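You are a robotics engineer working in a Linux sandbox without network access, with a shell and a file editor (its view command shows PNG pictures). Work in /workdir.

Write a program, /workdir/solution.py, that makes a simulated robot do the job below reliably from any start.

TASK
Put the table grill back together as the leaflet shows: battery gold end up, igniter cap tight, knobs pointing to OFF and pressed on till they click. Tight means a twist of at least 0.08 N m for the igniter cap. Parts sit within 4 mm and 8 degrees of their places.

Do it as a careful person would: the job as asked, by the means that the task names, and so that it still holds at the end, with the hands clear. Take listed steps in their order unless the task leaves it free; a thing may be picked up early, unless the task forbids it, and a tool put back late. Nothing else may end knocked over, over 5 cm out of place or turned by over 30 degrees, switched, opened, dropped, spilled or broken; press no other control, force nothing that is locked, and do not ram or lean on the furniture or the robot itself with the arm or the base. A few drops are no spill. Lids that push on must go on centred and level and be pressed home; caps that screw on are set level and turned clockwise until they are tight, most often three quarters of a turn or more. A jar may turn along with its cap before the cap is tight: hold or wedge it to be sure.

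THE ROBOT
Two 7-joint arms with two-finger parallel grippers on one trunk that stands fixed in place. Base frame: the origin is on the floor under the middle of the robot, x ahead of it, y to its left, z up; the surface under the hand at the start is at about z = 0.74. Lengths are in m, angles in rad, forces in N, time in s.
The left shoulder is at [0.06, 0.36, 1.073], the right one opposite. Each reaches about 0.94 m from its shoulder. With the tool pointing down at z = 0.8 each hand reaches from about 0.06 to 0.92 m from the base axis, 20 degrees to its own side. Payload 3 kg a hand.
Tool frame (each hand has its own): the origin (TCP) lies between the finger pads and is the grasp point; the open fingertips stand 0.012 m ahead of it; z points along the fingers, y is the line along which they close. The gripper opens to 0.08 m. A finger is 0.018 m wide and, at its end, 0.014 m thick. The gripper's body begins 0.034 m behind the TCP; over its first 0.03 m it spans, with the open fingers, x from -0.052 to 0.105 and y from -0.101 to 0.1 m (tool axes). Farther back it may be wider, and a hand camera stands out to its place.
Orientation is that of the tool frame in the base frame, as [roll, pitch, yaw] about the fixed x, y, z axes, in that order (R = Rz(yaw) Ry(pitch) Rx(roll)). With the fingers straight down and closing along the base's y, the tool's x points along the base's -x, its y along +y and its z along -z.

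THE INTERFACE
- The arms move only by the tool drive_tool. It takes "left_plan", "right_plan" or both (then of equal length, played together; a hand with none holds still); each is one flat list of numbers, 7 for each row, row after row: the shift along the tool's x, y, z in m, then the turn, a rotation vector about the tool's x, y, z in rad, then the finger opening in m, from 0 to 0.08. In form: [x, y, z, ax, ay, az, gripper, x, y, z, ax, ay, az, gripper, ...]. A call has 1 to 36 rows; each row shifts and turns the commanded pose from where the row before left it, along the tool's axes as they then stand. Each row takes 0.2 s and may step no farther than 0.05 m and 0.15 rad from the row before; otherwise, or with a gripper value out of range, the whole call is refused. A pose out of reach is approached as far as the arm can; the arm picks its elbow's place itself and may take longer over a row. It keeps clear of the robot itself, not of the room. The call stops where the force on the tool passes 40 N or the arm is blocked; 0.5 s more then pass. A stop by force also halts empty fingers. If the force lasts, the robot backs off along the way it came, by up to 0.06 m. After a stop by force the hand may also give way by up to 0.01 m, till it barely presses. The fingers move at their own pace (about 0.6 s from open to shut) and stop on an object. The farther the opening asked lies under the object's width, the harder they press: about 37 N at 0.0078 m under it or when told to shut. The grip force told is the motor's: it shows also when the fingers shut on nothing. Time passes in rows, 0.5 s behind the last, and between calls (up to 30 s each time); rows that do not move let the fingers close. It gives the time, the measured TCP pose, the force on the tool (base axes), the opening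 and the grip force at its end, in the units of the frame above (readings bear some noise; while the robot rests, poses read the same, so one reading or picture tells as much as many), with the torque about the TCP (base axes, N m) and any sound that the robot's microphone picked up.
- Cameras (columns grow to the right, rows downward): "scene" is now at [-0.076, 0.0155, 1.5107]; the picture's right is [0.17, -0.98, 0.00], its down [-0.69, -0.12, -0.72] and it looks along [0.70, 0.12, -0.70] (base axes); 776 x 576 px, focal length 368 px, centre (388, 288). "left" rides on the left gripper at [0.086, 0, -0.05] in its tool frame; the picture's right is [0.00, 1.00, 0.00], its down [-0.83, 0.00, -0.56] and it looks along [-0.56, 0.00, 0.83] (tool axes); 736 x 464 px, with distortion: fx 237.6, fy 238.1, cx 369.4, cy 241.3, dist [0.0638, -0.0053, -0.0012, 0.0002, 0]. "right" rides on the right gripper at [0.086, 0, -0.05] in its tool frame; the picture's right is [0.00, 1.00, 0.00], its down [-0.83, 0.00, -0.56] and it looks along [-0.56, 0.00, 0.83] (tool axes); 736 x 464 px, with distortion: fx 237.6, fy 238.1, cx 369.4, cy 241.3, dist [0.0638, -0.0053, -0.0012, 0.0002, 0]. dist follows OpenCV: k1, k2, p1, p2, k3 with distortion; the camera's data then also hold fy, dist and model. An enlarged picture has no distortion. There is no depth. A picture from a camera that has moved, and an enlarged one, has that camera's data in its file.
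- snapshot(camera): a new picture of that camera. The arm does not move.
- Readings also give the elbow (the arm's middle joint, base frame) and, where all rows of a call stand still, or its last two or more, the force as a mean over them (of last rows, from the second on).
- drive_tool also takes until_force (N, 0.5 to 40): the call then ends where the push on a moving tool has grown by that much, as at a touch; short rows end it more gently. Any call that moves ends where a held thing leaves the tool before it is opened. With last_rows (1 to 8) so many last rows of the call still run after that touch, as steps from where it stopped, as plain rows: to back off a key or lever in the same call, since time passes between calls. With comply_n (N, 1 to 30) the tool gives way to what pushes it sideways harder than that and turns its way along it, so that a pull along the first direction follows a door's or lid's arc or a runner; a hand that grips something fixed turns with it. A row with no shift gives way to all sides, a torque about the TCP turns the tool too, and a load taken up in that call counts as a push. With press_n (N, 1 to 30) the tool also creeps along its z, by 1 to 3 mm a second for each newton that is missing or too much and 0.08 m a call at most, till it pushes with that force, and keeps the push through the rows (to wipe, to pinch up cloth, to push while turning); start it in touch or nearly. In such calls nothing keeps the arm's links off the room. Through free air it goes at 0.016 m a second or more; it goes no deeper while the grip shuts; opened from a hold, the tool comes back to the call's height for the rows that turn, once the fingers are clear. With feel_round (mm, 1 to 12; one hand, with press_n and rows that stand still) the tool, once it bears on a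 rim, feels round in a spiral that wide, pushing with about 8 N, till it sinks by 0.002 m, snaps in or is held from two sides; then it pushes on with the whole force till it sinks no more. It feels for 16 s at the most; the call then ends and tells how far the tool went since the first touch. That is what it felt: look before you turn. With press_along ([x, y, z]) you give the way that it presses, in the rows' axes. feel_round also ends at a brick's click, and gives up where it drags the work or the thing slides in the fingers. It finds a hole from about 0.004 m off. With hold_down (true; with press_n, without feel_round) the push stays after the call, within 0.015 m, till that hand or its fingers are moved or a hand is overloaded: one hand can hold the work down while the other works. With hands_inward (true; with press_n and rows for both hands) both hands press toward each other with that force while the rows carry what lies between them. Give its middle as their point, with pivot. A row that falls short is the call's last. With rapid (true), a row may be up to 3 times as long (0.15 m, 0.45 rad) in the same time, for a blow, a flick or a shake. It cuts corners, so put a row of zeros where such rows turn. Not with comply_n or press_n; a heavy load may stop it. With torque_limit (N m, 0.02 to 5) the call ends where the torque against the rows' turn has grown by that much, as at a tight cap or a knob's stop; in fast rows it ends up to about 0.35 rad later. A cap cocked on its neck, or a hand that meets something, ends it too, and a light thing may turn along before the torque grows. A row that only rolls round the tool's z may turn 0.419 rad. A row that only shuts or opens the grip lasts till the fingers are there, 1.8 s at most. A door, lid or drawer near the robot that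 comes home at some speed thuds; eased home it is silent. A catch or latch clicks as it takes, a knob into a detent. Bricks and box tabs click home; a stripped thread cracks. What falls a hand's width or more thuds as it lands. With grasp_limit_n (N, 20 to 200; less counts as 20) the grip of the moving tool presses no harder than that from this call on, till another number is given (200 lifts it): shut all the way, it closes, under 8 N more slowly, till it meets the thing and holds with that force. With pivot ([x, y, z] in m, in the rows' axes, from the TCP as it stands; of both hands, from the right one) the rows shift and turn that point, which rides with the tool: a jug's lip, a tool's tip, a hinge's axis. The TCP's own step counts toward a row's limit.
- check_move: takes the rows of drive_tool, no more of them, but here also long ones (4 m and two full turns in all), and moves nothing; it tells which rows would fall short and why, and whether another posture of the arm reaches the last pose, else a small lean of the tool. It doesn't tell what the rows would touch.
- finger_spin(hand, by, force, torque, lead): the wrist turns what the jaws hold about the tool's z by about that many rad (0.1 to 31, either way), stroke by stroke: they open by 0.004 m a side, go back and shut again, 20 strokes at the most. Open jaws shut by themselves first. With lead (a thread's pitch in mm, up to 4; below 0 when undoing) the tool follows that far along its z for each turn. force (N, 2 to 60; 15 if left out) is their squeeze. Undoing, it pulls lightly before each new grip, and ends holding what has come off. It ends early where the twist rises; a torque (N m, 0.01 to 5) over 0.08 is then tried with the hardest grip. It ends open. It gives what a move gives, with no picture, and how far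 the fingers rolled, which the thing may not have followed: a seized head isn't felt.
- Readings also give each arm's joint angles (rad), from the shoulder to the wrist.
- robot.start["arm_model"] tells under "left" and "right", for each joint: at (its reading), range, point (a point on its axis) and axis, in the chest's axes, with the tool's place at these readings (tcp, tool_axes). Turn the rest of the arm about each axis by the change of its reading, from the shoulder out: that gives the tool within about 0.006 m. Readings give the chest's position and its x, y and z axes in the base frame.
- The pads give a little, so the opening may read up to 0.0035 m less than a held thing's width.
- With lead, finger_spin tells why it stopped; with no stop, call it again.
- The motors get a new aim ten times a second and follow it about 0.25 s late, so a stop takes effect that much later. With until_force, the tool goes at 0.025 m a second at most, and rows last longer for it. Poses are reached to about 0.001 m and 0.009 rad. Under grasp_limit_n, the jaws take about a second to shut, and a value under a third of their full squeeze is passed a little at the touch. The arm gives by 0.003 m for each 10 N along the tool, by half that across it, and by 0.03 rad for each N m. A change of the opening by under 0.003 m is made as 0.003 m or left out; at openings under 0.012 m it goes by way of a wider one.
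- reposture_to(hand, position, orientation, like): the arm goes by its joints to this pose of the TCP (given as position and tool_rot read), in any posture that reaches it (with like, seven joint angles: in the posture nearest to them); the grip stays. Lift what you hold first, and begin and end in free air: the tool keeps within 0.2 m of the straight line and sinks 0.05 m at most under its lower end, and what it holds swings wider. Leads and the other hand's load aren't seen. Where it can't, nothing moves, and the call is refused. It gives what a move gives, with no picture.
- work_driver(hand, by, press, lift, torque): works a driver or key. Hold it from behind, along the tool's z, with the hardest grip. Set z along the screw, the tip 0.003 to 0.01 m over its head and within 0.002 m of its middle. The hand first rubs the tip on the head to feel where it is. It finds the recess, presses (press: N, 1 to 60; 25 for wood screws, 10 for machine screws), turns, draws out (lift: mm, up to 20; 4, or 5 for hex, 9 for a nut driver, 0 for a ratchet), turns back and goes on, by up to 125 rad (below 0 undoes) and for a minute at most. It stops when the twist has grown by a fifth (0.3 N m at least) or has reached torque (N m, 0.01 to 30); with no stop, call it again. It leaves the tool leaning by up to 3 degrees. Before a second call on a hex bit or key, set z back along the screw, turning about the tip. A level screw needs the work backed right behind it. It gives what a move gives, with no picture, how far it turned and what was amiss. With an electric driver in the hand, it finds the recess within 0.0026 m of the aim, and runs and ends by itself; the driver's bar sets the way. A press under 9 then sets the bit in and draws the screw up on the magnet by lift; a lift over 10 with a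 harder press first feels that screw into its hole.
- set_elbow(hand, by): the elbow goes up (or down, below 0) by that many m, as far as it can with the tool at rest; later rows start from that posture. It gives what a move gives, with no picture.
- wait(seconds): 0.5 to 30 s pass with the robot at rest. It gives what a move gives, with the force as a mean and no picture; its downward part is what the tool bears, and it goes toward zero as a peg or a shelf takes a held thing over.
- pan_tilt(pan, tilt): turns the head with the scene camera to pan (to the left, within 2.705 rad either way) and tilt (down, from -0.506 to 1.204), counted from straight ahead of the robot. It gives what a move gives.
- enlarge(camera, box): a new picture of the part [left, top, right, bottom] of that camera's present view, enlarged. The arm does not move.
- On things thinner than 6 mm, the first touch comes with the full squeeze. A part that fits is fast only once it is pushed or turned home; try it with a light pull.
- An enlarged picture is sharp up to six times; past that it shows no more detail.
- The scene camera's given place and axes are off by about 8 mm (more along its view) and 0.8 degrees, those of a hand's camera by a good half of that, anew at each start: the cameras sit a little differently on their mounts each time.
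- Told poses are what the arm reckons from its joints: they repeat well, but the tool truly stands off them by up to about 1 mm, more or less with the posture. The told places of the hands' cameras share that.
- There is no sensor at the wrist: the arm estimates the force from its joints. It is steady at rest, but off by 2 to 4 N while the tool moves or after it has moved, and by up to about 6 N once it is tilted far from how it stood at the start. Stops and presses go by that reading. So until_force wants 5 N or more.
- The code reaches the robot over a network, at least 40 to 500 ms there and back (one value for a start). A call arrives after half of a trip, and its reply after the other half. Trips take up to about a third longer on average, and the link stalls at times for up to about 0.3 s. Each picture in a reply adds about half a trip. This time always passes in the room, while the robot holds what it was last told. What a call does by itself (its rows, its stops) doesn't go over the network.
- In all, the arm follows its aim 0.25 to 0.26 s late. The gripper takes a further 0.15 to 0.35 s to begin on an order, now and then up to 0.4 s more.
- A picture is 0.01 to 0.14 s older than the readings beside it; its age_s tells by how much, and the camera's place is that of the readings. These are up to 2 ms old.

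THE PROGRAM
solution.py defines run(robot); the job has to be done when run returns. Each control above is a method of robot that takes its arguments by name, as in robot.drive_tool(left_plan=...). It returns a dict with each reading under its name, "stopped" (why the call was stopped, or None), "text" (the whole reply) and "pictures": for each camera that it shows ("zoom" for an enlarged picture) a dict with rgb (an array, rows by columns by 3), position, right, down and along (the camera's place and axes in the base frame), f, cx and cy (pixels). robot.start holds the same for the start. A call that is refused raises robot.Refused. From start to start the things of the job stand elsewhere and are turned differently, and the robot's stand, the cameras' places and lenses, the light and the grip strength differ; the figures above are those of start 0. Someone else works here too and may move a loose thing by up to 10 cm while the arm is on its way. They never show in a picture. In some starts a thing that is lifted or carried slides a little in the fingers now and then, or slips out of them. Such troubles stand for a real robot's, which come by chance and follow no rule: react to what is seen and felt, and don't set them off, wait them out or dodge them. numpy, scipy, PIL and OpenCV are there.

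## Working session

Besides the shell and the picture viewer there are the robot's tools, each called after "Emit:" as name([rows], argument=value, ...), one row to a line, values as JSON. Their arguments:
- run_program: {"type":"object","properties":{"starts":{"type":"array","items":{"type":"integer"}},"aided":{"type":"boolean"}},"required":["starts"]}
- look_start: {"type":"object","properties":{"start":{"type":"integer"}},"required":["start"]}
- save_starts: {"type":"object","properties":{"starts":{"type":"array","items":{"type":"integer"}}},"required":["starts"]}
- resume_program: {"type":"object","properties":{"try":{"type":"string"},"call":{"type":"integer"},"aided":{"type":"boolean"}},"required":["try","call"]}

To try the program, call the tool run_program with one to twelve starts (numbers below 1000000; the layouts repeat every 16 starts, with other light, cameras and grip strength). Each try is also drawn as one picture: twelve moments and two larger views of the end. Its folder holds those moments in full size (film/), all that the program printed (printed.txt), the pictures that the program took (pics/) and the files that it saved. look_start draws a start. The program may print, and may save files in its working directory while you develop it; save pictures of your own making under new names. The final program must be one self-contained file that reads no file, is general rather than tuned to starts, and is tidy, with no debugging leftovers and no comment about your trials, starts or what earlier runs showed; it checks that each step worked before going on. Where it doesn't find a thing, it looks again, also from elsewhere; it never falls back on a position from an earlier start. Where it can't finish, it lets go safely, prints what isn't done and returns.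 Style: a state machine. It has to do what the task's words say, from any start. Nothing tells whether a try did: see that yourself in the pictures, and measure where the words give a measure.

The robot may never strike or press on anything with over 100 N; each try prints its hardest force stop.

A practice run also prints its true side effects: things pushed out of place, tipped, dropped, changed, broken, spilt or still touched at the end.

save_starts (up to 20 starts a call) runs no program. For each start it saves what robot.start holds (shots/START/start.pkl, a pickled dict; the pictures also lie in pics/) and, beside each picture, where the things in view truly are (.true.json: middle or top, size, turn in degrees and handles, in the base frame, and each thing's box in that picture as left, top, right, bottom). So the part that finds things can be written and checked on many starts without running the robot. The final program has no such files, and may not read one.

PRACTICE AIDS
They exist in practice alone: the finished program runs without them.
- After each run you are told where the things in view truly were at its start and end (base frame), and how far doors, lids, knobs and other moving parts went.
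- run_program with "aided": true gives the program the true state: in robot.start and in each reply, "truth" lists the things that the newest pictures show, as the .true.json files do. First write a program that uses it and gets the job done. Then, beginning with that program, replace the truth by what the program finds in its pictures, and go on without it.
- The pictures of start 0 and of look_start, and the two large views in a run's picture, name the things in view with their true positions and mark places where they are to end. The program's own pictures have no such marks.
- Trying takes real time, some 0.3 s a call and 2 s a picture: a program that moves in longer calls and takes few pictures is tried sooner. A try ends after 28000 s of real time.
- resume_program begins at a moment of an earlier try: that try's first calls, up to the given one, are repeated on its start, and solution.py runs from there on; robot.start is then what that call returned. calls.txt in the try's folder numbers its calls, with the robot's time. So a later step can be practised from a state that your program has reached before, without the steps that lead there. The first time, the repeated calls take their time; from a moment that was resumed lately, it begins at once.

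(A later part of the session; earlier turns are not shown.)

```bash
cd /workdir && cat src/40_planner.py
```

```text
# ---------------------------------------------------------------- reach and room

SIDES = {"left": 1, "right": -1}
FULL_REACH = 0.712  # from the shoulder to the wrist, just short of a straight arm
HAND_EYE = (0.086, 0, -0.05)  # where the camera rides, in the tool's axes
MARGINS = (2, 4, 7, 12, 25)  # mm of room to the side
CRAMPED = np.array([2.5, 1.0, 0.4, 0.1, 0.0])  # what it costs to have no more than that
ELBOW_ROOM = 0.2  # what lies this near to a part may be in its way
DETOUR = 3.0  # what it costs to lay a part down on the way


def shoulder(hand):
    return np.array([0.06, 0.36 * SIDES[hand], 1.073])


def wrist(hand, tools):
    along = tools[:, :3, 2]
    line = tools[:, :3, 3] - 0.207 * along - shoulder(hand)
    return shoulder(hand) + line - 0.088 * unit(line - along * (line * along).sum(1, keepdims=True))


def stretch(hand, tools):
    return np.linalg.norm(wrist(hand, tools) - shoulder(hand), axis=1)


def headings(hand, tools):
    """Which way the arm points, and how far the hand is turned against it, within the last joint's range."""
    line = tools[:, :3, 3] - shoulder(hand)
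    bearing = np.arctan2(line[:, 1], line[:, 0]) - SIDES[hand] * math.pi / 4
    return bearing, wrap(np.arctan2(-tools[:, 0, 1], tools[:, 1, 1]) - bearing)


def reach_cost(hand, tools):
    """How awkward each pose, and the way straight up from it, is for the arm; infinite where it cannot get."""
    length = np.maximum(stretch(hand, tools), stretch(hand, frame([0, 0, 0.07]) @ tools))
    turn = np.abs(headings(hand, tools)[1])
    inline = (unit(wrist(hand, tools) - shoulder(hand)) * tools[:, :3, 2]).sum(1)
    cost = (np.maximum(length - 0.67, 0) / 0.04) ** 2 + 0.05 * turn + 3 * np.maximum(turn - 2.4, 0)
    cost += 8 * np.maximum(inline - 0.55, 0)
    return np.where((length < FULL_REACH) & (turn < 2.74) & (inline < 0.8), cost, np.inf)


class Relief:
    """How high things stand at each millimetre of the table, widened by each of the MARGINS."""

    CORNER, SIZE = np.array([0.3, -0.8]), np.array([1000, 1800])

    def __init__(self, things):
        heights = np.full(self.SIZE.prod(), TABLE_Z, np.float32)
        for thing in things:
            points, normals, _ = thing.kind.shape.surface(2 * MM)
            points = apply(thing.pose, points[normals @ thing.pose[2, :3] > 0.02])
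            np.maximum.at(heights, self.cells(points), np.float32(points[:, 2]))
        layers = [heights.reshape(self.SIZE)]
        for more in np.diff((0,) + MARGINS):
            layers.append(cv2.dilate(layers[-1], np.uint8(np.hypot(*np.ogrid[-more:more + 1, -more:more + 1])
                                                          < more + 0.3)))
        self.heights = cv2.merge(layers[1:]).reshape(-1, len(MARGINS))

    def cells(self, points):
        x, y = (np.clip((points[..., k] - self.CORNER[k]) / MM, 0, self.SIZE[k] - 1).astype(int) for k in (0, 1))
        return x * self.SIZE[1] + y

    def overlap(self, points):
        """How far each set of points would have to rise to be clear, for each margin."""
        return (self.heights[self.cells(points)] - np.float32(points[..., 2:])).max(-2)

    def rise(self, hull, poses):
        """The same for a body at poses that differ only by shifts and by turns about the vertical."""
        points = hull[0][hull[1] @ poses[0, 2, :3] < -0.02]
        return self.overlap(points @ poses[:, :3, :3].transpose(0, 2, 1) + poses[:, None, :3, 3])

    def hand_rise(self, hand, tools, opening):
        under = np.vstack([circle(radius, -75, count=24) for radius in (20, 45, 70, 95, 120)]) * MM
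        return np.maximum(self.rise(hand_hull(round(opening / MM)), tools),
                          self.overlap(wrist(hand, tools)[:, None] + under)[:, 3:4])


def route(hand, start, end, opening, relief, load=None):
    """Poses that lead up, across and down, clear of everything. load is a held shape and its pose in the tool."""
    def numbers(pose):
        _, roll, lean = Rotation.from_matrix(pose[:3, :3] @ FINGERS_DOWN).as_euler("ZXY")
        return np.r_[pose[:3, 3], sum(headings(hand, pose[None]))[0], roll, -lean]

    a, b = numbers(start), numbers(end)
    count = 2 + int(max(np.linalg.norm((b - a)[:3]) / 0.04, np.abs(b - a)[3:].sum() / 0.14))
    for _ in range(3):
        tools = np.array([tool_pose(row[:3], *row[3:]) for row in np.linspace(a, b, count)])
        inward = unit((shoulder(hand) - wrist(hand, tools)) * [1, 1, 0])
        tools[:, :3, 3] += inward * np.maximum(stretch(hand, tools) - FULL_REACH, 0)[:, None]
        cruise = TABLE_Z + 0.085
        for tool in tools[:, None]:
            rise = relief.hand_rise(hand, tool, opening)[0, -1]
            if load:
                rise = max(rise, relief.rise(load[0].surface(6 * MM), tool @ load[1])[0, -1])
            cruise = max(cruise, tool[0, 2, 3] + rise + 0.018)
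        if cruise < min(a[2], b[2]) + 2 * MM:
            break
        a[2], b[2] = max(a[2], cruise), max(b[2], cruise)
    return [tools[0], *tools, tools[-1], end]


def vantage(point, eyes, favourite):
    """A hand and its pose for a steep look at a point, from another side than the eyes have seen it."""
    height, options = max(point[2] + 0.1, TABLE_Z + 0.17), []
    for heading, lean, slant in itertools.product(np.arange(24) * 15 * DEG, (0, 0.2, 0.4), (0.2, 0.4)):
        tool = tool_pose([0, 0, height], heading, lean=lean)
        eye, ahead = apply(tool, HAND_EYE), np.array([math.cos(heading), math.sin(heading), 0])
        tool = shifted(tool, *(point - eye - ahead * (eye - point)[2] * math.tan(lean + slant))[:2])
        cost = 2 * lean + slant + sum(3 * max(unit((point - old)[:2]) @ ahead[:2], 0) for old in eyes)
        options += [(cost + reach_cost(hand, tool[None])[0] + (hand != favourite), hand, tool) for hand in SIDES]
    return min(options, key=lambda option: option[0])[1:]


# ---------------------------------------------------------------- choosing hands and grips

@dataclass
class Stand:
    """A way for a hand to hold a part that lies at a pose, raised as far as the hand needs."""
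    cost: float
    pose: np.ndarray
    rise: float = 0.0
    seat: Seat = None  # if the part is fitted there
    raked: Thing = None  # if the part is a grate that draws this thing along from there,
    pull: np.ndarray = None  # by so much


@dataclass
class Move:
    thing: Thing
    hand: str
    grip: Grip
    pick: Stand
    place: Stand

    @property
    def cost(self):
        return self.grip.cost + self.pick.cost + self.place.cost


def without(things, *left_out):
    return [thing for thing in things if thing not in left_out]


def on_table(thing):
    return corners_of(thing)[:, 2].min() < TABLE_Z + 0.015


def movable(thing):
    return bool(thing.kind.grips) and thing.kind is not BATTERY and on_table(thing)


def release_opening(grip):
    return max(grip.width + (4 if grip.width > 45 * MM else 6) * MM, 13 * MM)


def rate(relief, hand, grip, poses, opening, drop=0.0):
    """The cost of holding a part at each of the poses, and how far over it the hand has to stop."""
    tools = poses @ grip.pose
    cost, rise = reach_cost(hand, tools), np.zeros(len(poses))
    near = np.flatnonzero(np.isfinite(cost))
    if len(near):
        rises = np.maximum(relief.hand_rise(hand, tools[near], opening), 0)
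        costs = np.where(rises <= drop, CRAMPED + rises / (12 * MM), np.inf)
        cost[near] += costs.min(1)
        rise[near] = rises[np.arange(len(near)), costs.argmin(1)]
    return cost, rise


def stands(relief, kind, pose, choice, drop=0.0, seat=None):
    """The best Stand for each hand and grip (of a choice) that can take a part from a pose, or put it in a seat there."""
    poses, found = np.array(kind.likes(pose)), {}
    for hand, grip in itertools.product(SIDES, choice):
        if pose[2, :3] @ grip.pose[:3, 2] < (-0.999 if seat and kind is CAP else -0.55):
            cost, rise = rate(relief, hand, grip, poses, release_opening(grip) if seat else grip.opening, drop)
            best = cost.argmin()
            if np.isfinite(cost[best]):
                found[hand, grip] = Stand(cost[best], poses[best], rise[best], seat)
    return found


def spare_depth(thing):
    """By how much the fingers may stay short of their proper depth on a part. That is for parts in the grill."""
    return min(thing.kind.drop, 6 * MM) * (not on_table(thing))


def cheapest(options):
    return min((stand.cost + grip.cost for (_, grip), stand in options.items()), default=np.inf)


def shortlist(options):
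    """The cheapest few of each family of grips."""
    families = {}
    for hand, grip in sorted(options, key=lambda key: key[1].cost + options[key].cost):
        family = hand, *np.rint(grip.pose[:3, 1]), round(2 * grip.pose[2, 0])
        families.setdefault(family, (hand, grip))
    return list(families.values())[:6]


@functools.cache
def sole(kind, spacing):
    """Points all over the oblong that a part takes up on the table."""
    low, high = kind.shape.low / MM, kind.shape.high / MM
    return box(low[0], high[0], low[1], high[1], 1, 2).surface(spacing)


def free_poses(relief, outline, kind, yaws):
    """Upright poses on the table with room all round."""
    low, high = np.maximum(outline.min(0), Relief.CORNER), np.minimum(outline.max(0), [0.95, 1.0])
    places = [place for place in itertools.product(*map(np.arange, low, high, (0.015, 0.02)))
              if within(outline, place) > 0.02 + 0.5 * kind.shape.high[:2].max()]
    poses = np.tile([frame([0, 0, TABLE_Z], yaw) for yaw in yaws], (len(places), 1, 1))
    poses[:, :2, 3] = np.repeat(places, len(yaws), axis=0)
    return poses[relief.rise(sole(kind, 20 * MM), poses)[:, 3] < 0]


def relay_move(relief, outline, thing, picks, places, shunned=()):
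    """A move to a spot on the table from which the part can be taken as the places need. Returns it and its cost."""
    if not picks or not places:
        return None, np.inf
    kind, both = thing.kind, (picks, places)
    yaws = np.arange(24) * math.pi / 12
    poses = free_poses(relief, outline, kind, yaws[:24 // min(kind.turns, 2)])
    for spot in shunned:
        poses = poses[np.linalg.norm((poses - spot)[:, :3, 3], axis=1) > 1.2 * ELBOW_ROOM]
    flips = [frame(yaw=yaw) for yaw in (0, math.pi)[:kind.turns]]
    keys = [list(itertools.product(shortlist(options), flips)) for options in both]

    def costs(how):
        return [np.array([options[hand, grip].cost + grip.cost + how(hand, grip, poses @ flip)
                          for (hand, grip), flip in some]) for options, some in zip(both, keys)]

    rough = sum(cost.min(0) for cost in costs(lambda hand, grip, poses: reach_cost(hand, poses @ grip.pose)))
    rough += np.linalg.norm(poses[:, :3, 3] - thing.pose[:3, 3], axis=1)
    order = np.argsort(rough)[:np.isfinite(rough).sum()]
    candidates, best = poses, (None, np.inf)
    for batch in np.array_split(order, len(order) // 200 + 1):
        if not len(batch) or rough[batch[0]] > best[1] - 0.5:
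            break
        poses = candidates[batch]
        down, up = costs(lambda hand, grip, poses: rate(relief, hand, grip, poses, grip.opening)[0])
        total = down.min(0) + up.min(0) + np.linalg.norm(poses[:, :3, 3] - thing.pose[:3, 3], axis=1)
        spot_number = total.argmin()
        if total[spot_number] < best[1]:
            key, flip = keys[0][down[:, spot_number].argmin()]
            best = Move(thing, *key, picks[key], Stand(0.0, poses[spot_number] @ flip)), total[spot_number]
    return best


def ways_out(relief, outline, thing):
    """Straight tracks along the table to where a part can be gripped, the best for each bearing, with their costs."""
    kind, lengths, found = thing.kind, np.arange(18) * 0.012, []
    easy = sorted(kind.grips, key=lambda grip: grip.cost)[:16]
    for bearing in np.arange(36) * 10 * DEG:
        poses = np.array([shifted(thing.pose, length * math.cos(bearing), length * math.sin(bearing))
                          for length in lengths])
        clear = relief.rise(sole(kind, 5 * MM), poses) < 0
        free = [number == 0 or clear[number, min(number // 2, 2)] and within(outline, pose[:3, 3]) > 0.06
                for number, pose in enumerate(poses)]
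        poses = poses[:(free + [False]).index(False)]
        after = np.min([grip.cost + rate(relief, hand, grip, poses @ flip, grip.opening)[0]
                        for hand, grip, flip in itertools.product(SIDES, easy, kind.likes(np.eye(4)))], axis=0)
        costs = after[1:] + after[:-1] + 3 * lengths[1:len(poses)]
        if np.isfinite(costs).any():
            found.append((costs.min(), poses[:costs.argmin() + 2]))
    return sorted(found, key=lambda way: way[0])


def touches(relief, thing):
    """The best ways, as hands and grips, to set shut fingertips into a part."""
    found = []
    for hand, top in itertools.product(SIDES, thing.kind.tops):
        top, costs = apply(thing.pose, np.array(top) * MM), {}
        bearing = math.atan2(*(top - shoulder(hand))[1::-1])
        for roll, lean, spin in itertools.product(range(-24, 25, 12), range(0, 31, 6), range(0, 360, 15)):
            tilt = math.hypot(roll, lean)
            tool = tool_pose(top, bearing, roll * DEG, lean * DEG) @ frame([0, 0, -TIP - 0.2 * tilt * MM], spin * DEG)
            touch = Grip(inv(thing.pose) @ tool, 0.0, 0.0, tilt / 10)
            costs[touch] = touch.cost + rate(relief, hand, touch, thing.pose[None], 0)[0][0]
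        found += [(hand, touch) for touch in sorted(costs, key=costs.get)[:40] if np.isfinite(costs[touch])]
    return found


def slide_move(relief, thing, ways):
    """A slide along one of the ways, under the shut fingertips."""
    moves = []
    for (cost, track), (hand, touch) in itertools.product(ways[:8], touches(relief, thing)):
        lever, ahead = touch.pose[:3, 3] * [1, 1, 0], unit(apply(inv(track[0]), track[-1, :3, 3]))
        swerve = (1.2 * np.linalg.norm(lever) - lever @ ahead) / 0.02
        moves.append(Move(thing, hand, touch, Stand(rate(relief, hand, touch, track, 0)[0].max(), track[0]),
                          Stand(cost + swerve, track[-1])))
    return min((move for move in moves if np.isfinite(move.cost)), key=lambda move: move.cost, default=None)


def strokes(thing, cost, track, slope):
    """Strokes along a track for a grate that slopes down to its end +x, which dips in behind the part."""
    pull, points = (track[-1] - track[0])[:3, 3], corners_of(thing) - [*thing.pose[:2, 3], TABLE_Z]
    back, height = -unit(pull), min(13 * MM, 0.55 * points[:, 2].max())
    behind = (points @ back + np.maximum((points[:, 2] - height - 3 * MM) / math.tan(slope), 7 * MM)).max() + 7 * MM
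    edge = frame([*thing.pose[:2, 3] + behind * back[:2], TABLE_Z + height], math.atan2(back[1], back[0]), slope)
    return [Stand(cost + abs(aside) / 70, edge @ frame([-GRATE_SHAPE.high[0], aside * MM, 0]),
                  raked=thing, pull=pull - 0.01 * back) for aside in range(-28, 29, 7)]


def rake_stands(relief, thing, ways):
    """The best stroke for each hand and grip with which a grate can draw a part along one of the ways."""
    found, shares = {}, np.linspace(0, 1, 6)
    for slope in (20 * DEG, 27 * DEG, 34 * DEG):
        plans = [stroke for cost, track in ways for stroke in strokes(thing, cost, track, slope)]
        poses = np.array([[shifted(plan.pose, *share * plan.pull) for share in shares] for plan in plans])
        room = np.array([np.where(relief.rise(GRATE_SHAPE.surface(6 * MM), path).max(0) < 0, CRAMPED, np.inf).min()
                         + plan.cost for plan, path in zip(plans, poses)])
        clear = np.flatnonzero(np.isfinite(room))
        for hand, grip in itertools.product(SIDES, RAKE_GRIPS if len(clear) else ()):
            flip = frame(yaw=math.pi * (grip.pose[0, 2] < 0))
            costs = rate(relief, hand, grip, poses[clear].reshape(-1, 4, 4) @ flip, grip.width)[0]
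            costs = room[clear] + costs.reshape(len(clear), -1).max(1)
            if costs.min() < (found[hand, grip].cost if (hand, grip) in found else np.inf):
                plan = plans[clear[costs.argmin()]]
                found[hand, grip] = replace(plan, cost=costs.min(), pose=plan.pose @ flip)
    return found


def make_room(things, kept, spots, outline):
    """A move that takes the part nearest to some spots (poses) away from them. The kept parts stay."""
    def nearness(other):
        return min(np.linalg.norm((other.pose - spot)[:3, 3]) for spot in spots)

    for other in sorted(filter(movable, without(things, *kept)), key=nearness):
        if nearness(other) < ELBOW_ROOM:
            relief = Relief(without(things, other))
            picks = stands(relief, other.kind, other.pose, other.kind.grips)
            if move := relay_move(relief, outline, other, picks, picks, spots)[0]:
                return move
    return None


def bring(things, loose, outline, places):
    """A move that takes one of some loose parts, all alike, to its place, or else makes that possible."""
    if not loose or not places:
        return None
    kind, reliefs = loose[0].kind, {thing: Relief(without(things, thing)) for thing in loose}
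    choice = list(dict.fromkeys(kind.grips + [grip for _, grip in places]))
    picks = {thing: stands(reliefs[thing], kind, thing.pose, choice, spare_depth(thing))
             or stands(reliefs[thing], kind, thing.pose, kind.makeshifts, spare_depth(thing)) for thing in loose}
    direct = min((Move(thing, *key, pick, places[key]) for thing in loose for key, pick in picks[thing].items()
                  if key in places), key=lambda move: move.cost, default=None)
    if direct and direct.cost < cheapest(places) + DETOUR:
        return direct
    at_hand = sorted(filter(picks.get, loose), key=lambda thing: cheapest(picks[thing]))
    for thing in at_hand:
        relay, cost = relay_move(reliefs[thing], outline, thing, picks[thing], places)
        if direct or relay:
            return direct if direct and direct.cost < cost + DETOUR / 2 else relay
    for thing in at_hand:
        wish = relay_move(Relief(without(things, *filter(movable, things))), outline, thing, picks[thing], places)[0]
        if move := wish and make_room(things, [thing], [wish.place.pose], outline):
            return move
    for thing in sorted(filter(on_table, without(loose, *at_hand)), key=lambda thing: thing.pose[0, 3]):
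        ways = ways_out(reliefs[thing], outline, thing)
        rakes = [other for other in things if other.kind is GRATE and kind is not GRATE and on_table(other)]
        if move := ways and (slide_move(reliefs[thing], thing, ways)
                             or bring(things, rakes, outline, rake_stands(reliefs[thing], thing, ways))):
            return move
    return None


def next_move(things, loose, outline, goals):
    """Picks the hardest of the seats (goals maps them to poses) and a move that brings a loose part nearer to it."""
    kind, relief = loose[0].kind, Relief(without(things, *loose))
    options = [stands(relief, kind, goal, kind.grips, kind.drop, seat) for seat, goal in goals.items()]
    places = max(filter(None, options), key=cheapest, default=None)
    return places and (bring(things, loose, outline, places)
                       or make_room(things, loose, [thing.pose for thing in loose], outline))
```

```bash
cd /workdir && cat src/50_robot.py
```

```text
# ---------------------------------------------------------------- the robot

class Trouble(Exception):
    """A step has not gone as it should."""


class Link:
    """The robot's controls, and its newest readings."""

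    def __init__(self, robot):
        self.robot, self.readings = robot, robot.start

    def call(self, control, **arguments):
        try:
            reply = getattr(self.robot, control)(**arguments)
        except self.robot.Refused as refusal:
            raise Trouble(f"{control} was refused: {refusal}") from None
        if "left_position" in reply:
            self.readings = reply
        return reply


class Camera:
    """mount is the step from where the robot says that the camera is to where it truly is."""

    def __init__(self, link, name, carrier=frame):
        self.link, self.name, self.carrier, self.mount = link, name, carrier, np.eye(4)
        self.lens = link.robot.start["pictures"][name]
        self.bracket = inv(carrier()) @ camera_pose(self.lens)

    def look(self, points, margin=0.0):
        """An enlarged picture of some points, with a margin (m) round them."""
        size = np.array(np.shape(self.lens["rgb"])[1::-1])
        local = apply(inv(self.carrier() @ self.bracket @ self.mount), points)
        rays = np.vstack([(local[:, :2] + shift) / np.maximum(local[:, 2:], 0.02) for shift in (margin, -margin)])
        spread = 1 + self.lens.get("dist", [0])[0] * (rays ** 2).sum(1, keepdims=True)
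        pixels = np.clip(self.lens["f"] * rays * spread + [self.lens["cx"], self.lens["cy"]], 0, size)
        half = size / 2 * max(*np.ptp(pixels, axis=0) / size, 0.2)
        middle = np.clip((pixels.min(0) + pixels.max(0)) / 2, half, size - half)
        reply = self.link.call("enlarge", camera=self.name, box=[round(v) for v in (*middle - half, *middle + half)])
        return View(reply["pictures"]["zoom"], self.mount)


class Hand:
    """drift is the step from where the robot says that the tool is to where its camera last showed it to be."""

    def __init__(self, link, name):
        self.link, self.name, self.opening, self.drift = link, name, 0.08, np.zeros(3)
        self.camera = Camera(link, name, lambda: self.pose)
        self.home = tool_pose([0.5, 0.8 * SIDES[name], 1.12])

    def reading(self, what):
        return self.link.readings[f"{self.name}_{what}"]

    @property
    def pose(self):
        return frame(self.reading("position") + self.drift, *self.reading("tool_rot")[::-1])

    @property
    def width(self):
        return self.reading("gripper_width")

    @property
    def holds(self):
        return self.opening == 0 and self.width > 1.5 * MM

    @property
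    def twisted(self):
        return abs(self.reading("joint angles")[2]) > 1.3

    @property
    def body(self):
        return hand_shape(round(self.width / MM)), self.pose

    def look(self, points, margin=0.0):
        self.link.call("wait", seconds=0.5)
        view = self.camera.look(points, margin)
        view.hand, view.pose, view.blockers = self, shifted(view.pose, *self.drift), [self.body]
        return view

    def correct(self, view, error):
        """Notes that the hand, and so its newest view, truly stand off by so much."""
        self.drift = self.drift + error
        view.pose, view.blockers = shifted(view.pose, *error), [self.body]

    def raise_elbow(self):
        """Keeps the elbow from sagging sideways, off the table and where the arm knows its pose best."""
        axis = unit(wrist(self.name, self.pose[None])[0] - shoulder(self.name))
        swing = np.cross(axis, self.reading("elbow") - shoulder(self.name))
        sag = np.linalg.norm(swing) - swing @ unit(np.cross(axis, [0, 0, 1]))
        if sag > 0.3 * np.linalg.norm(swing):
            self.link.call("set_elbow", hand=self.name, by=float(sag))

    def drive(self, rows, **options):
        """Plays rows, in as many calls as they need. Returns whether they ran to their end."""
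        for first in range(0, len(rows), 36):
            plan = {f"{self.name}_plan": [float(value) for row in rows[first:first + 36] for value in row]}
            if self.link.call("drive_tool", **plan, **options)["stopped"]:
                return False
        return True

    def move(self, *poses, step=0.04, turn=0.14, opening=None, **options):
        """Goes straight from pose to pose. A new opening holds from the first of them on."""
        here, rows = self.pose, []
        for pose in poses:
            twist = twist_of(inv(here) @ pose)
            count = max(1, math.ceil(max(np.divide(apart(here, pose), (step, turn)))))
            rows += [[*twist_of(inv(nudge(twist * k / count)) @ nudge(twist * (k + 1) / count)), self.opening]
                     for k in range(count)]
            here, self.opening = pose, self.opening if opening is None else opening
        return self.drive(rows, **options)

    def stay(self, rows=1, **options):
        return self.drive([[0] * 6 + [self.opening]] * rows, **options)

    def set_jaws(self, opening, **options):
        self.opening = min(opening, 0.08)
        self.stay(**options)

    def pressing(self, force):
        return {"press_n": force, "press_along": [float(value) for value in -self.pose[2, :3]]}

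    def press(self, force, **options):
        """Pushes straight down. Returns whether that made something click."""
        self.stay(10, **self.pressing(force), **options)
        return any(sound in self.link.readings["text"].partition("heard:")[2] for sound in ("snap", "click"))

    def lift(self, height, step=0.015):
        return self.move(shifted(self.pose, z=height), step=step)

    def sink(self, target, *stages):
        """Moves over a pose and comes down by way of some heights above it, but stops at a touch."""
        ahead = [shifted(target, z=max(self.pose[2, 3] - target[2, 3], stages[0]))]
        for height in stages:
            if not self.move(*ahead, shifted(target, z=height), step=(5 if ahead else 2) * MM, until_force=8):
                return False
            ahead = []
        return True

    def park(self, relief):
        """Goes out of the scene camera's view, and back into the arm's plain posture."""
        if apart(self.pose, self.home)[0] > 0.03:
            self.travel(self.home, relief)
        self.drift, swing = np.zeros(3), -SIDES[self.name] * math.pi / 4
        if abs(self.reading("joint angles")[2]) > 0.35 and apart(self.pose, self.home)[0] < 0.03:
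            self.link.call("reposture_to", hand=self.name, position=self.home[:3, 3].tolist(),
                           orientation=[math.pi, 0.0, math.pi], like=[swing, 0.3, 0.0, 1.5, 0.0, 1.35, swing])

    def travel(self, target, relief, opening=None, load=None):
        """Goes to a pose through free air. Returns whether it got there."""
        if not load:
            self.raise_elbow()
        poses = route(self.name, self.pose, target, max(self.width, opening or 0), relief, load)
        self.move(*poses, opening=opening)
        distance, angle = apart(self.pose, target)
        return distance < 0.012 and angle < 0.05
```

```bash
cd /workdir && cat src/60_job.py
```

```text
# ---------------------------------------------------------------- what is known of the table

WORKTOP = [[x, y, z] for x, z in ((0.5, TABLE_Z), (1.15, 1.05)) for y in (-0.6, 0.85)]
UNITS = np.array([0.5 * MM] * 3 + [0.002] * 3)


class Bench:
    """The grill, its seats, and all things as they were last seen."""

    def __init__(self):
        self.grill, self.seats = Thing(GRILL, np.eye(4)), leaflet_seats()
        self.things, self.outline = [self.grill], None

    def fitted(self):
        return [self.grill] + [seat.thing for seat in self.seats if seat.thing]

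    def loose(self):
        return [thing for thing in self.things if thing not in self.fitted()]

    def strays(self):
        """Loose parts that lie in or on the grill."""
        return [thing for thing in self.loose() if not on_table(thing)]

    def missing(self):
        kinds = [GRILL, LEAFLET, HOLDER] + [seat.kind for seat in self.seats]
        for thing in self.things:
            kinds.remove(thing.kind)
        return kinds

    def goal(self, seat, near=None):
        """A seat's pose; of those that are as good, the one nearest to a given pose."""
        pose = (seat.within.thing if seat.within else self.grill).pose @ seat.pose
        return pose if near is None else min(seat.kind.likes(pose), key=lambda like: apart(like, near)[1])

    def forget(self, thing):
        self.things = without(self.things, thing)

    def match(self, views, thing, spans, slack=np.zeros(6), pivot=None, guess=None):
        guess = thing.pose if guess is None else guess
        return fit(views, thing.kind.shape, guess, spans, slack, bodies(without(self.things, thing)), pivot)

    def follow(self, view, thing, shift, turn, least=0.6, anchor=False):
        """Finds a thing that can only have slid and turned on what it rests on. Returns whether it was found.

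        An anchor tells where the hand truly is: a part tells its height, the grill all of its place.
        """
        turn *= thing.kind.turns <= 4 or tilt_of(thing.pose) > 0.5
        pose, support = self.match([view], thing, [shift, shift, 0.003 * anchor, 0, 0, turn], [0, 0, MM, 0, 0, 0])
        if support < least:
            return False
        error = (thing.pose - pose)[:3, 3] * (1 if anchor and thing is self.grill else np.array([0, 0, 1]))
        if anchor:
            view.hand.correct(view, error)
        change = shifted(pose, *error) @ inv(thing.pose)
        for rider in self.fitted() if thing is self.grill else [thing]:
            rider.pose = change @ rider.pose
        return True

    def anchor(self, view):
        """Finds the grill in a hand's view. Returns whether it is still about where it was."""
        return any(self.follow(view, self.grill, shift, 3 * shift, least, anchor=True)
                   for shift, least in ((0.004, 0.62), (0.012, 0.5)))

    def locate(self, views, thing, near):
        """Finds a part that lies in the grill near a pose, perhaps askew. Returns the share of its edges found."""
        turns, slack = thing.kind.turns <= 4, [0, 0, 0, 0.04, 0.04, 0]
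        fits = [self.match(views, thing, [0.004, 0.004, MM, 0, 0, 0.1 * turns], np.multiply(slack, 0.3), guess=near)]
        for shift, tilt, turn in ((0.008, 0, 0.15), (0.012, 0.3, 0.3)):
            if likeliest(fits)[1] < 0.85:
                fits.append(self.match(views, thing, [shift] * 3 + [tilt, tilt, turn * turns], slack, guess=near))
        thing.pose, support = likeliest(fits)
        return support

    def is_home(self, thing, seat):
        goal, shape = self.goal(seat, thing.pose), thing.kind.shape
        aside = np.linalg.norm((apply(thing.pose, shape.middle) - apply(goal, shape.middle))[:2])
        proud = np.abs(corners_of(thing) - apply(goal, shape.corners))[:, 2].max()
        turned = apart(thing.pose, goal)[1] if thing.kind.turns <= 4 else tilt_of(thing.pose)
        LOG.append(f"aside {aside / MM:.1f} proud {proud / MM:.1f} turned {turned / DEG:.1f}")  #DEV
        return aside < 3.2 * MM and proud < 2.5 * MM and turned < 6 * DEG


def align_mount(hand, grill, pads, sightings):
    """Finds the camera's mount and the grill's pose that explain how the pads and the grill were seen."""
    def poses(values):
        return nudge(values[:6]), grill.pose @ frame(values[6:9], values[9])

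    def misses(values):
        (mount, pose), lift = poses(values), frame([0, 0, 0.07])
        return np.concatenate([twist_of(inv(pose @ lift) @ told @ mount @ seen @ lift) / UNITS
                               for told, seen in sightings] + [(pads[0] @ mount @ pads[1])[:3, 3] / (0.2 * MM)])

    guess = np.r_[twist_of(hand.camera.mount), np.zeros(4)]
    hand.camera.mount, grill.pose = poses(least_squares(misses, guess, loss="soft_l1").x)


# ---------------------------------------------------------------- the job

CAP_TORQUE = 0.2  # N m; tight is 0.08


class Assembly:
    """A state machine: each state does one step, checks it, and returns the next state or raises Trouble."""

    def __init__(self, robot):
        self.link, self.bench = Link(robot), Bench()
        self.scene = Camera(self.link, "scene")
        self.hands = {name: Hand(self.link, name) for name in SIDES}
        self.uncalibrated = [*self.hands.values(), self.scene]
        self.move = self.hand = self.thing = self.seat = None
        self.held = None  # the pose of the part in the tool's axes
        self.views = []  # of the part since it was let go
        self.unreviewed = []  # seats filled in the present step of the leaflet
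        self.stale = False  # whether the table has to be surveyed again
        self.patience, self.moves_left, self.bumps = 25, 90, 0

    def run(self):
        state = self.find_grill
        while state and self.patience > -4:
            try:
                state = state()
            except Trouble as trouble:
                print(f"{state.__name__}: {trouble}")
                state, self.patience = self.recover, self.patience - 1
        undone = [seat.kind.name for seat in self.bench.seats if not seat.thing]
        print(f"Not fitted: {', '.join(undone)}." if undone else "The grill is put together.")

    # ---- states that find the things

    def find_grill(self):
        self.park(*self.hands.values())
        chart = Chart(self.scene.look(WORKTOP), 1)
        found = spot(chart, [GRILL], [], chart.table_outline(), (0.02, 0.015, 0.02))
        if not found:
            raise Trouble("the grill is not in sight")
        foot = chart.ground(chart.project(found[0].pose[:3, 3]), TABLE_Z)[0]
        self.bench.grill.pose = frame(foot, yaw_of(found[0].pose))
        return self.calibrate_hand

    def calibrate_hand(self):
        """Finds how a hand's camera is mounted, from its pads and from several views of the grill."""
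        hand, grill, pads, sightings = self.uncalibrated[0], self.bench.grill, None, []
        if hand is self.scene:
            return self.calibrate_scene
        side, place = SIDES[hand.name], grill.pose[:3, 3] + [-0.07, 0, 0.18]
        line = (place - shoulder(hand.name)) * [1, 1, 0]
        place -= unit(line) * max(np.linalg.norm(line) - 0.76, 0)
        for heading, lean in ((0.7, 0), (-0.2, 0.35), (-1.3, 0)):
            self.go(hand, tool_pose(place, side * heading, lean=lean), 0.02)
            if not pads:
                shape, tool = hand.body
                view = hand.look(apply(tool, shape.points), 0.02)
                seen, support = fit([view], shape, tool, [0.018] * 3 + [0] * 3, [0] * 3 + [0.015] * 3, pivot=tool)
                if support < 0.6:
                    continue
                pads = inv(tool) @ view.told, inv(view.pose) @ seen
                hand.camera.mount = inv(pads[1] @ pads[0])
            view, seen = hand.look(corners_of(grill), 0.02), grill.pose
            for reach in (0.012 if sightings else 0.05, 0.004):
                seen, support = fit([view], GRILL_SHAPE, seen, [reach, reach, 0.008, 0, 0, 0.06],
                                    [0, 0, 0, 0.03, 0.03, 0])
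            if support > 0.6:
                sightings.append((view.told, inv(view.pose) @ seen))
                align_mount(hand, grill, pads, sightings)
        if len(sightings) < 2:
            raise Trouble(f"the {hand.name} camera does not show the fingers and the grill")
        self.uncalibrated.remove(hand)
        return self.calibrate_hand

    def calibrate_scene(self):
        self.park(*self.hands.values())
        view = self.scene.look(corners_of(self.bench.grill), 0.04)
        seen, support = fit([view], GRILL_SHAPE, self.bench.grill.pose, [0.045, 0.045, 0.04, 0, 0, 0.05],
                            [0, 0, 0, 0.02, 0.02, 0])
        if support < 0.65:
            raise Trouble("the scene camera does not show the grill where the hands saw it")
        self.scene.mount = inv(view.told) @ self.bench.grill.pose @ inv(seen) @ view.pose
        self.uncalibrated.remove(self.scene)
        return self.survey

    def survey(self):
        """Finds all things on the table anew, with the arms out of the way."""
        bench, self.stale = self.bench, False
        self.park(*self.hands.values())
        if not bench.follow(self.scene.look(corners_of(bench.grill), 0.1), bench.grill, 0.11, 0.3):
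            raise Trouble("the grill is not in sight")
        chart = Chart(self.scene.look(WORKTOP), 1)
        bench.outline, bench.things = chart.table_outline(), bench.fitted() + bench.strays()
        bench.things += spot(chart, [LEAFLET], bench.things, bench.outline, (0.02, 0.02, 0))
        low, high = bench.outline[:, 1].min() + 0.2, bench.outline[:, 1].max() - 0.2
        for y in np.linspace(low, high, math.ceil((high - low) / 0.28) + 1):
            view = self.scene.look([[0.5, y, TABLE_Z], [1.02, y, TABLE_Z + 0.04],
                                    [0.75, y - 0.24, TABLE_Z], [0.75, y + 0.24, TABLE_Z]])
            bench.things += spot(Chart(view), bench.missing(), bench.things, bench.outline)
        return self.choose

    # ---- states that move a part

    def choose(self):
        bench = self.bench
        empty = [seat for seat in bench.seats if not seat.thing]
        kind = empty[0].kind if empty else None
        self.moves_left, self.bumps = self.moves_left - 1, 0
        if self.moves_left < 0 or self.patience <= 0:
            return self.finish
        if any(seat.kind is not kind for seat in self.unreviewed):
            return self.review
        if not empty:
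            return self.finish
        if self.stale:
            return self.survey
        loose = bench.strays()[:1] or [thing for thing in bench.loose() if thing.kind is kind]
        if not loose:
            raise Trouble(f"no {kind.name} is in sight")
        move = next_move(bench.things, loose, bench.outline,
                         {seat: bench.goal(seat) for seat in empty if seat.kind is loose[0].kind})
        if not move:
            raise Trouble(f"there is no way to move a {kind.name}")
        self.move, self.hand, self.thing, self.seat = move, self.hands[move.hand], move.thing, move.place.seat
        self.thing.pose = move.pick.pose
        return self.approach

    def approach(self):
        """Goes over the part and looks where exactly it and its neighbours lie."""
        bench, hand, thing, move = self.bench, self.hand, self.thing, self.move
        self.go(hand, shifted(thing.pose @ move.grip.pose, z=0.065), move.grip.opening)
        view = hand.look(corners_of(thing), 0.05)
        if not bench.follow(view, thing, 0.016, 0.1, 0.6 if on_table(thing) else 0.4, anchor=True):
            bench.forget(thing)
            raise Trouble(f"the {thing.kind.name} is no longer where it was")
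        for other in without(bench.loose(), thing):
            if other.kind is not LEAFLET and view.inside(view.project(corners_of(other))).all():
                bench.follow(view, other, 0.009, 0.08)
        cost, rise = rate(Relief(without(bench.things, thing)), hand.name, move.grip, thing.pose[None],
                          move.grip.opening, spare_depth(thing))
        move.pick = Stand(cost[0], thing.pose, rise[0])
        if np.isinf(move.pick.cost):
            return self.choose
        return self.grasp if move.grip.width else self.slide

    def slide(self):
        """Draws the part along the table under the shut fingertips."""
        hand, thing, move = self.hand, self.thing, self.move
        if not hand.sink(thing.pose @ move.grip.pose, 3 * MM):
            raise Trouble(f"something is in the way over the {thing.kind.name}")
        hand.press(8)
        start = hand.pose
        hand.move(shifted(start, *(move.place.pose - thing.pose)[:2, 3]), step=0.008, **hand.pressing(8))
        thing.pose = shifted(thing.pose, *(hand.pose - start)[:2, 3])
        hand.lift(0.065)
        return self.check_spot

    def grasp(self):
        hand, thing, grip = self.hand, self.thing, self.move.grip
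        tool = shifted(thing.pose @ grip.pose, z=self.move.pick.rise)
        if not hand.sink(tool, 0.02, 0):
            raise Trouble(f"something is in the way beside the {thing.kind.name}")
        hand.set_jaws(0, grasp_limit_n=20 if thing.kind is CUP else 200)
        least = 0 if grip in thing.kind.makeshifts else grip.width - 4.5 * MM
        if not hand.holds or not least < hand.width < grip.width + 2.5 * MM:
            hand.set_jaws(grip.opening)
            raise Trouble(f"the {thing.kind.name} is not between the fingers")
        self.held = inv(tool) @ thing.pose
        if not hand.lift(0.04, 0.01):
            raise Trouble(f"the {thing.kind.name} has not come along")
        return self.carry

    def carry(self):
        """Takes the part over its place and looks how it sits in the fingers."""
        bench, hand, thing, place = self.bench, self.hand, self.thing, self.move.place
        relief, tool = Relief(without(bench.things, thing)), place.pose @ inv(self.held)
        rise = max(relief.hand_rise(hand.name, tool[None], hand.width)[0, 3] + 0.005, thing.kind.entry + 0.025,
                   relief.rise(thing.kind.shape.surface(6 * MM), place.pose[None])[0, 3] + 0.012)
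        if not hand.travel(shifted(tool, z=rise), relief, load=(thing.kind.shape, self.held)) or not hand.holds:
            raise Trouble(f"the {thing.kind.name} has not arrived")
        thing.pose = hand.pose @ self.held
        if self.move.grip in thing.kind.makeshifts:
            return self.lay_down
        view = hand.look(corners_of(thing), 0.02)
        for shift, turn, least in ((0.008, 0.15, 0.72), (0.018, 0.6, 0.6)):
            pose, support = bench.match([view], thing, [shift, 0, shift, 0.03, turn, 0], [0, MM, 0, 0, 0, 0.02],
                                        hand.pose)
            if support >= least:
                thing.pose, self.held = pose, inv(hand.pose) @ pose
                return self.aim if place.seat else self.rake if place.raked else self.lay_down
        if place.seat or place.raked:
            raise Trouble(f"the {thing.kind.name} has slipped in the fingers")
        return self.lay_down

    def rake(self):
        """Dips the grate in behind a part that the fingers cannot get at, draws it out, and takes the grate back."""
        hand, stroke = self.hand, self.move.place
        self.move, self.stale = replace(self.move, place=self.move.pick), True
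        if not hand.sink(stroke.pose @ inv(self.held), 0.02, 0):
            raise Trouble(f"something is in the way behind the {stroke.raked.kind.name}")
        start = hand.pose
        hand.move(shifted(start, *stroke.pull), step=5 * MM, until_force=10)
        stroke.raked.pose = shifted(stroke.raked.pose, *(hand.pose - start)[:2, 3])
        hand.move(shifted(hand.pose, *-6 * MM * unit(stroke.pull)))
        return self.carry

    def lay_down(self):
        """Lays the part on the table, from where it will be taken another way."""
        hand, thing, move = self.hand, self.thing, self.move
        tool = move.place.pose @ inv(self.held)
        hand.sink(tool, 0.02, 0.5 * MM)
        if hand.holds and hand.pose[2, 3] > tool[2, 3] + 11 * MM and self.bumped():
            raise Trouble(f"something is in the way under the {thing.kind.name}")
        self.let_go(move.grip.opening)
        return self.check_spot

    def aim(self):
        """Looks where exactly the seat is, and whether the hand has room there as it holds the part now."""
        bench, hand, thing, move, seat = self.bench, self.hand, self.thing, self.move, self.seat
        view = hand.look([move.place.pose[:3, 3]], 0.13)
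        if not bench.anchor(view):
            raise Trouble("the grill is no longer where it was")
        if seat.within:
            bench.follow(view, seat.within.thing, 0.002, 0.01)
        goal, grip = bench.goal(seat, thing.pose), replace(move.grip, pose=inv(self.held))
        cost, rise = rate(Relief(without(bench.things, thing)), hand.name, grip, goal[None], release_opening(grip),
                          thing.kind.drop)
        distance, angle = apart(grip.pose, move.grip.pose)
        if np.isinf(cost[0]) and (distance > 3 * MM or angle > 0.04):
            raise Trouble(f"the {thing.kind.name} cannot be put in as it is held now")
        move.place = Stand(cost[0], goal, rise[0] if np.isfinite(cost[0]) else move.place.rise, seat)
        return {CAP: self.set_cap_on, KNOB: self.press_knob_on}.get(thing.kind, self.put_in)

    def put_in(self):
        hand, place = self.hand, self.move.place
        tool, rise = place.pose @ inv(self.held), place.rise + 0.5 * MM
        hand.sink(tool, max(self.thing.kind.entry, rise) + 0.008, rise)
        if hand.holds and hand.pose[2, 3] > tool[2, 3] + rise + 2.5 * MM:
            if self.bumped():
                return self.carry
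            hand.press(8, feel_round=3)
        self.let_go(release_opening(self.move.grip))
        return self.check_seat

    def press_knob_on(self):
        hand, tool = self.hand, self.move.place.pose @ inv(self.held)
        hand.sink(tool, 0.02, 0.012)
        clicked = hand.press(8)
        if not clicked and hand.pose[2, 3] > tool[2, 3] + 5 * MM:
            clicked = hand.press(12, feel_round=3)
        clicked = clicked or hand.press(18) or hand.press(30)
        if clicked or not hand.move(shifted(hand.pose, z=0.04), step=0.003, until_force=8):
            self.let_go(release_opening(self.move.grip))
            return self.check_seat
        if self.bumped():
            return self.carry
        raise Trouble("the knob does not click")

    def set_cap_on(self):
        hand, tool = self.hand, self.move.place.pose @ inv(self.held)
        hand.sink(tool, 0.028, 0.013)
        hand.press(6)
        if not hand.holds:
            raise Trouble("the cap has slipped out of the fingers")
        if hand.pose[2, 3] > tool[2, 3] + 9 * MM:
            if self.bumped():
                return self.carry
            raise Trouble("the cap does not go onto its neck")
        hand.set_jaws(release_opening(self.move.grip))
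        self.held, self.thing.pose, self.views = None, self.move.place.pose, []
        return self.screw_cap_down

    def screw_cap_down(self):
        """Turns the cap in strokes that keep the fingers off the firebox, until it resists twice running."""
        hand, stalls = self.hand, 0
        start = tool_pose(self.thing.pose[:3, 3] + [0, 0, 0.028], yaw_of(self.bench.grill.pose) + 0.7)
        for _ in range(30):
            hand.move(start)
            reply = self.link.call("finger_spin", hand=hand.name, by=1.6, force=30, torque=CAP_TORQUE, lead=2)
            stalls = stalls + 1 if "twist" in (reply["stopped"] or "") else 0
            if stalls == 2:
                hand.move(start)
                hand.lift(0.06)
                return self.check_seat
        raise Trouble("the cap does not get tight")

    # ---- states that check

    def check_spot(self):
        """Looks how the part has come to lie on the table."""
        bench, thing = self.bench, self.thing
        view = self.hand.look(corners_of(thing), 0.04)
        if not bench.follow(view, thing, 0.008, 0.1, 0.8) and not bench.follow(view, thing, 0.025, 0.9):
            raise Trouble(f"the {thing.kind.name} is not where it was let go")
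        return self.choose

    def check_seat(self):
        """Looks how the part lies in its seat; in doubt, from more sides. Only then does it count as fitted."""
        bench, thing, seat = self.bench, self.thing, self.seat
        goal = bench.goal(seat, thing.pose)
        view = self.hand.look(apply(goal, thing.kind.shape.corners), 0.06)
        bench.anchor(view)
        self.views.append(view)
        support = bench.locate(self.views, thing, goal)
        if bench.is_home(thing, seat) and support > (0.45 if self.views[1:] else 0.7):
            seat.thing = thing
            self.unreviewed.append(seat)
            return self.choose
        if len(self.views) < 3:
            return self.change_view
        if support < 0.45:
            bench.forget(thing)
            raise Trouble(f"the {thing.kind.name} is not where it was let go")
        print(f"The {thing.kind.name} is not in its seat yet.")
        return self.choose

    def change_view(self):
        self.look_down_on(apply(self.thing.pose, self.thing.kind.shape.middle), self.views)
        return self.check_seat

    def review(self):
        """Before the next step of the leaflet, looks whether the parts of this one have stayed in their seats."""
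        bench, seats, self.unreviewed = self.bench, self.unreviewed[:-1], []
        if seats:
            points = np.vstack([corners_of(seat.thing) for seat in seats])
            self.look_down_on(points.mean(0))
            view = self.hand.look(points, 0.06)
            bench.anchor(view)
        while seats:
            seat = seats.pop()
            thing, seat.thing = seat.thing, None
            if bench.locate([view], thing, thing.pose) < 0.5 or not bench.is_home(thing, seat):
                self.thing, self.seat, self.views, self.unreviewed = thing, seat, [view], seats
                return self.change_view
            seat.thing = thing
        return self.choose

    # ---- states that get out of trouble, and the end

    def recover(self):
        """Has a part that is still held laid down on the table; then everything is looked at again."""
        bench, hand, thing, move = self.bench, self.hand, self.thing, self.move
        self.link.call("wait", seconds=1)
        self.stale = True
        if self.held is not None and hand.holds:
            hold = {(hand.name, move.grip): move.pick} if thing.kind is not BATTERY else None
            relay = relay_move(Relief(without(bench.things, thing)), bench.outline, thing, hold, hold,
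                               [] if move.place.seat else [move.place.pose])[0]
            self.move = relay or replace(move, place=move.pick)
            return self.carry
        if self.held is not None:
            bench.forget(thing)
            self.held = None
        return self.finish if self.patience <= 0 else self.find_grill if self.uncalibrated else self.survey

    def finish(self):
        self.park(*self.hands.values())

    # ---- helpers

    def bumped(self):
        """Counts a touch that came too early. Returns whether to try once more."""
        self.bumps += 1
        return self.bumps < 3

    def let_go(self, opening):
        self.hand.set_jaws(opening)
        self.held, self.thing.pose, self.views = None, self.move.place.pose, []
        self.hand.lift(0.065)

    def look_down_on(self, point, earlier=()):
        """Brings a hand's camera over a point, on another side of it than in the earlier views."""
        name, tool = vantage(point, [view.pose[:3, 3] for view in earlier], self.hand and self.hand.name)
        self.hand = self.hands[name]
        self.go(self.hand, tool)

    def go(self, hand, target, opening=None):
        self.park(*(other for other in self.hands.values() if other is not hand or hand.twisted))
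        if not hand.travel(target, Relief(self.bench.things), opening):
            raise Trouble(f"the {hand.name} hand has not got where it should")

    def park(self, *hands):
        for hand in hands:
            hand.park(Relief(self.bench.things))


def run(robot):
    Assembly(robot).run()
```

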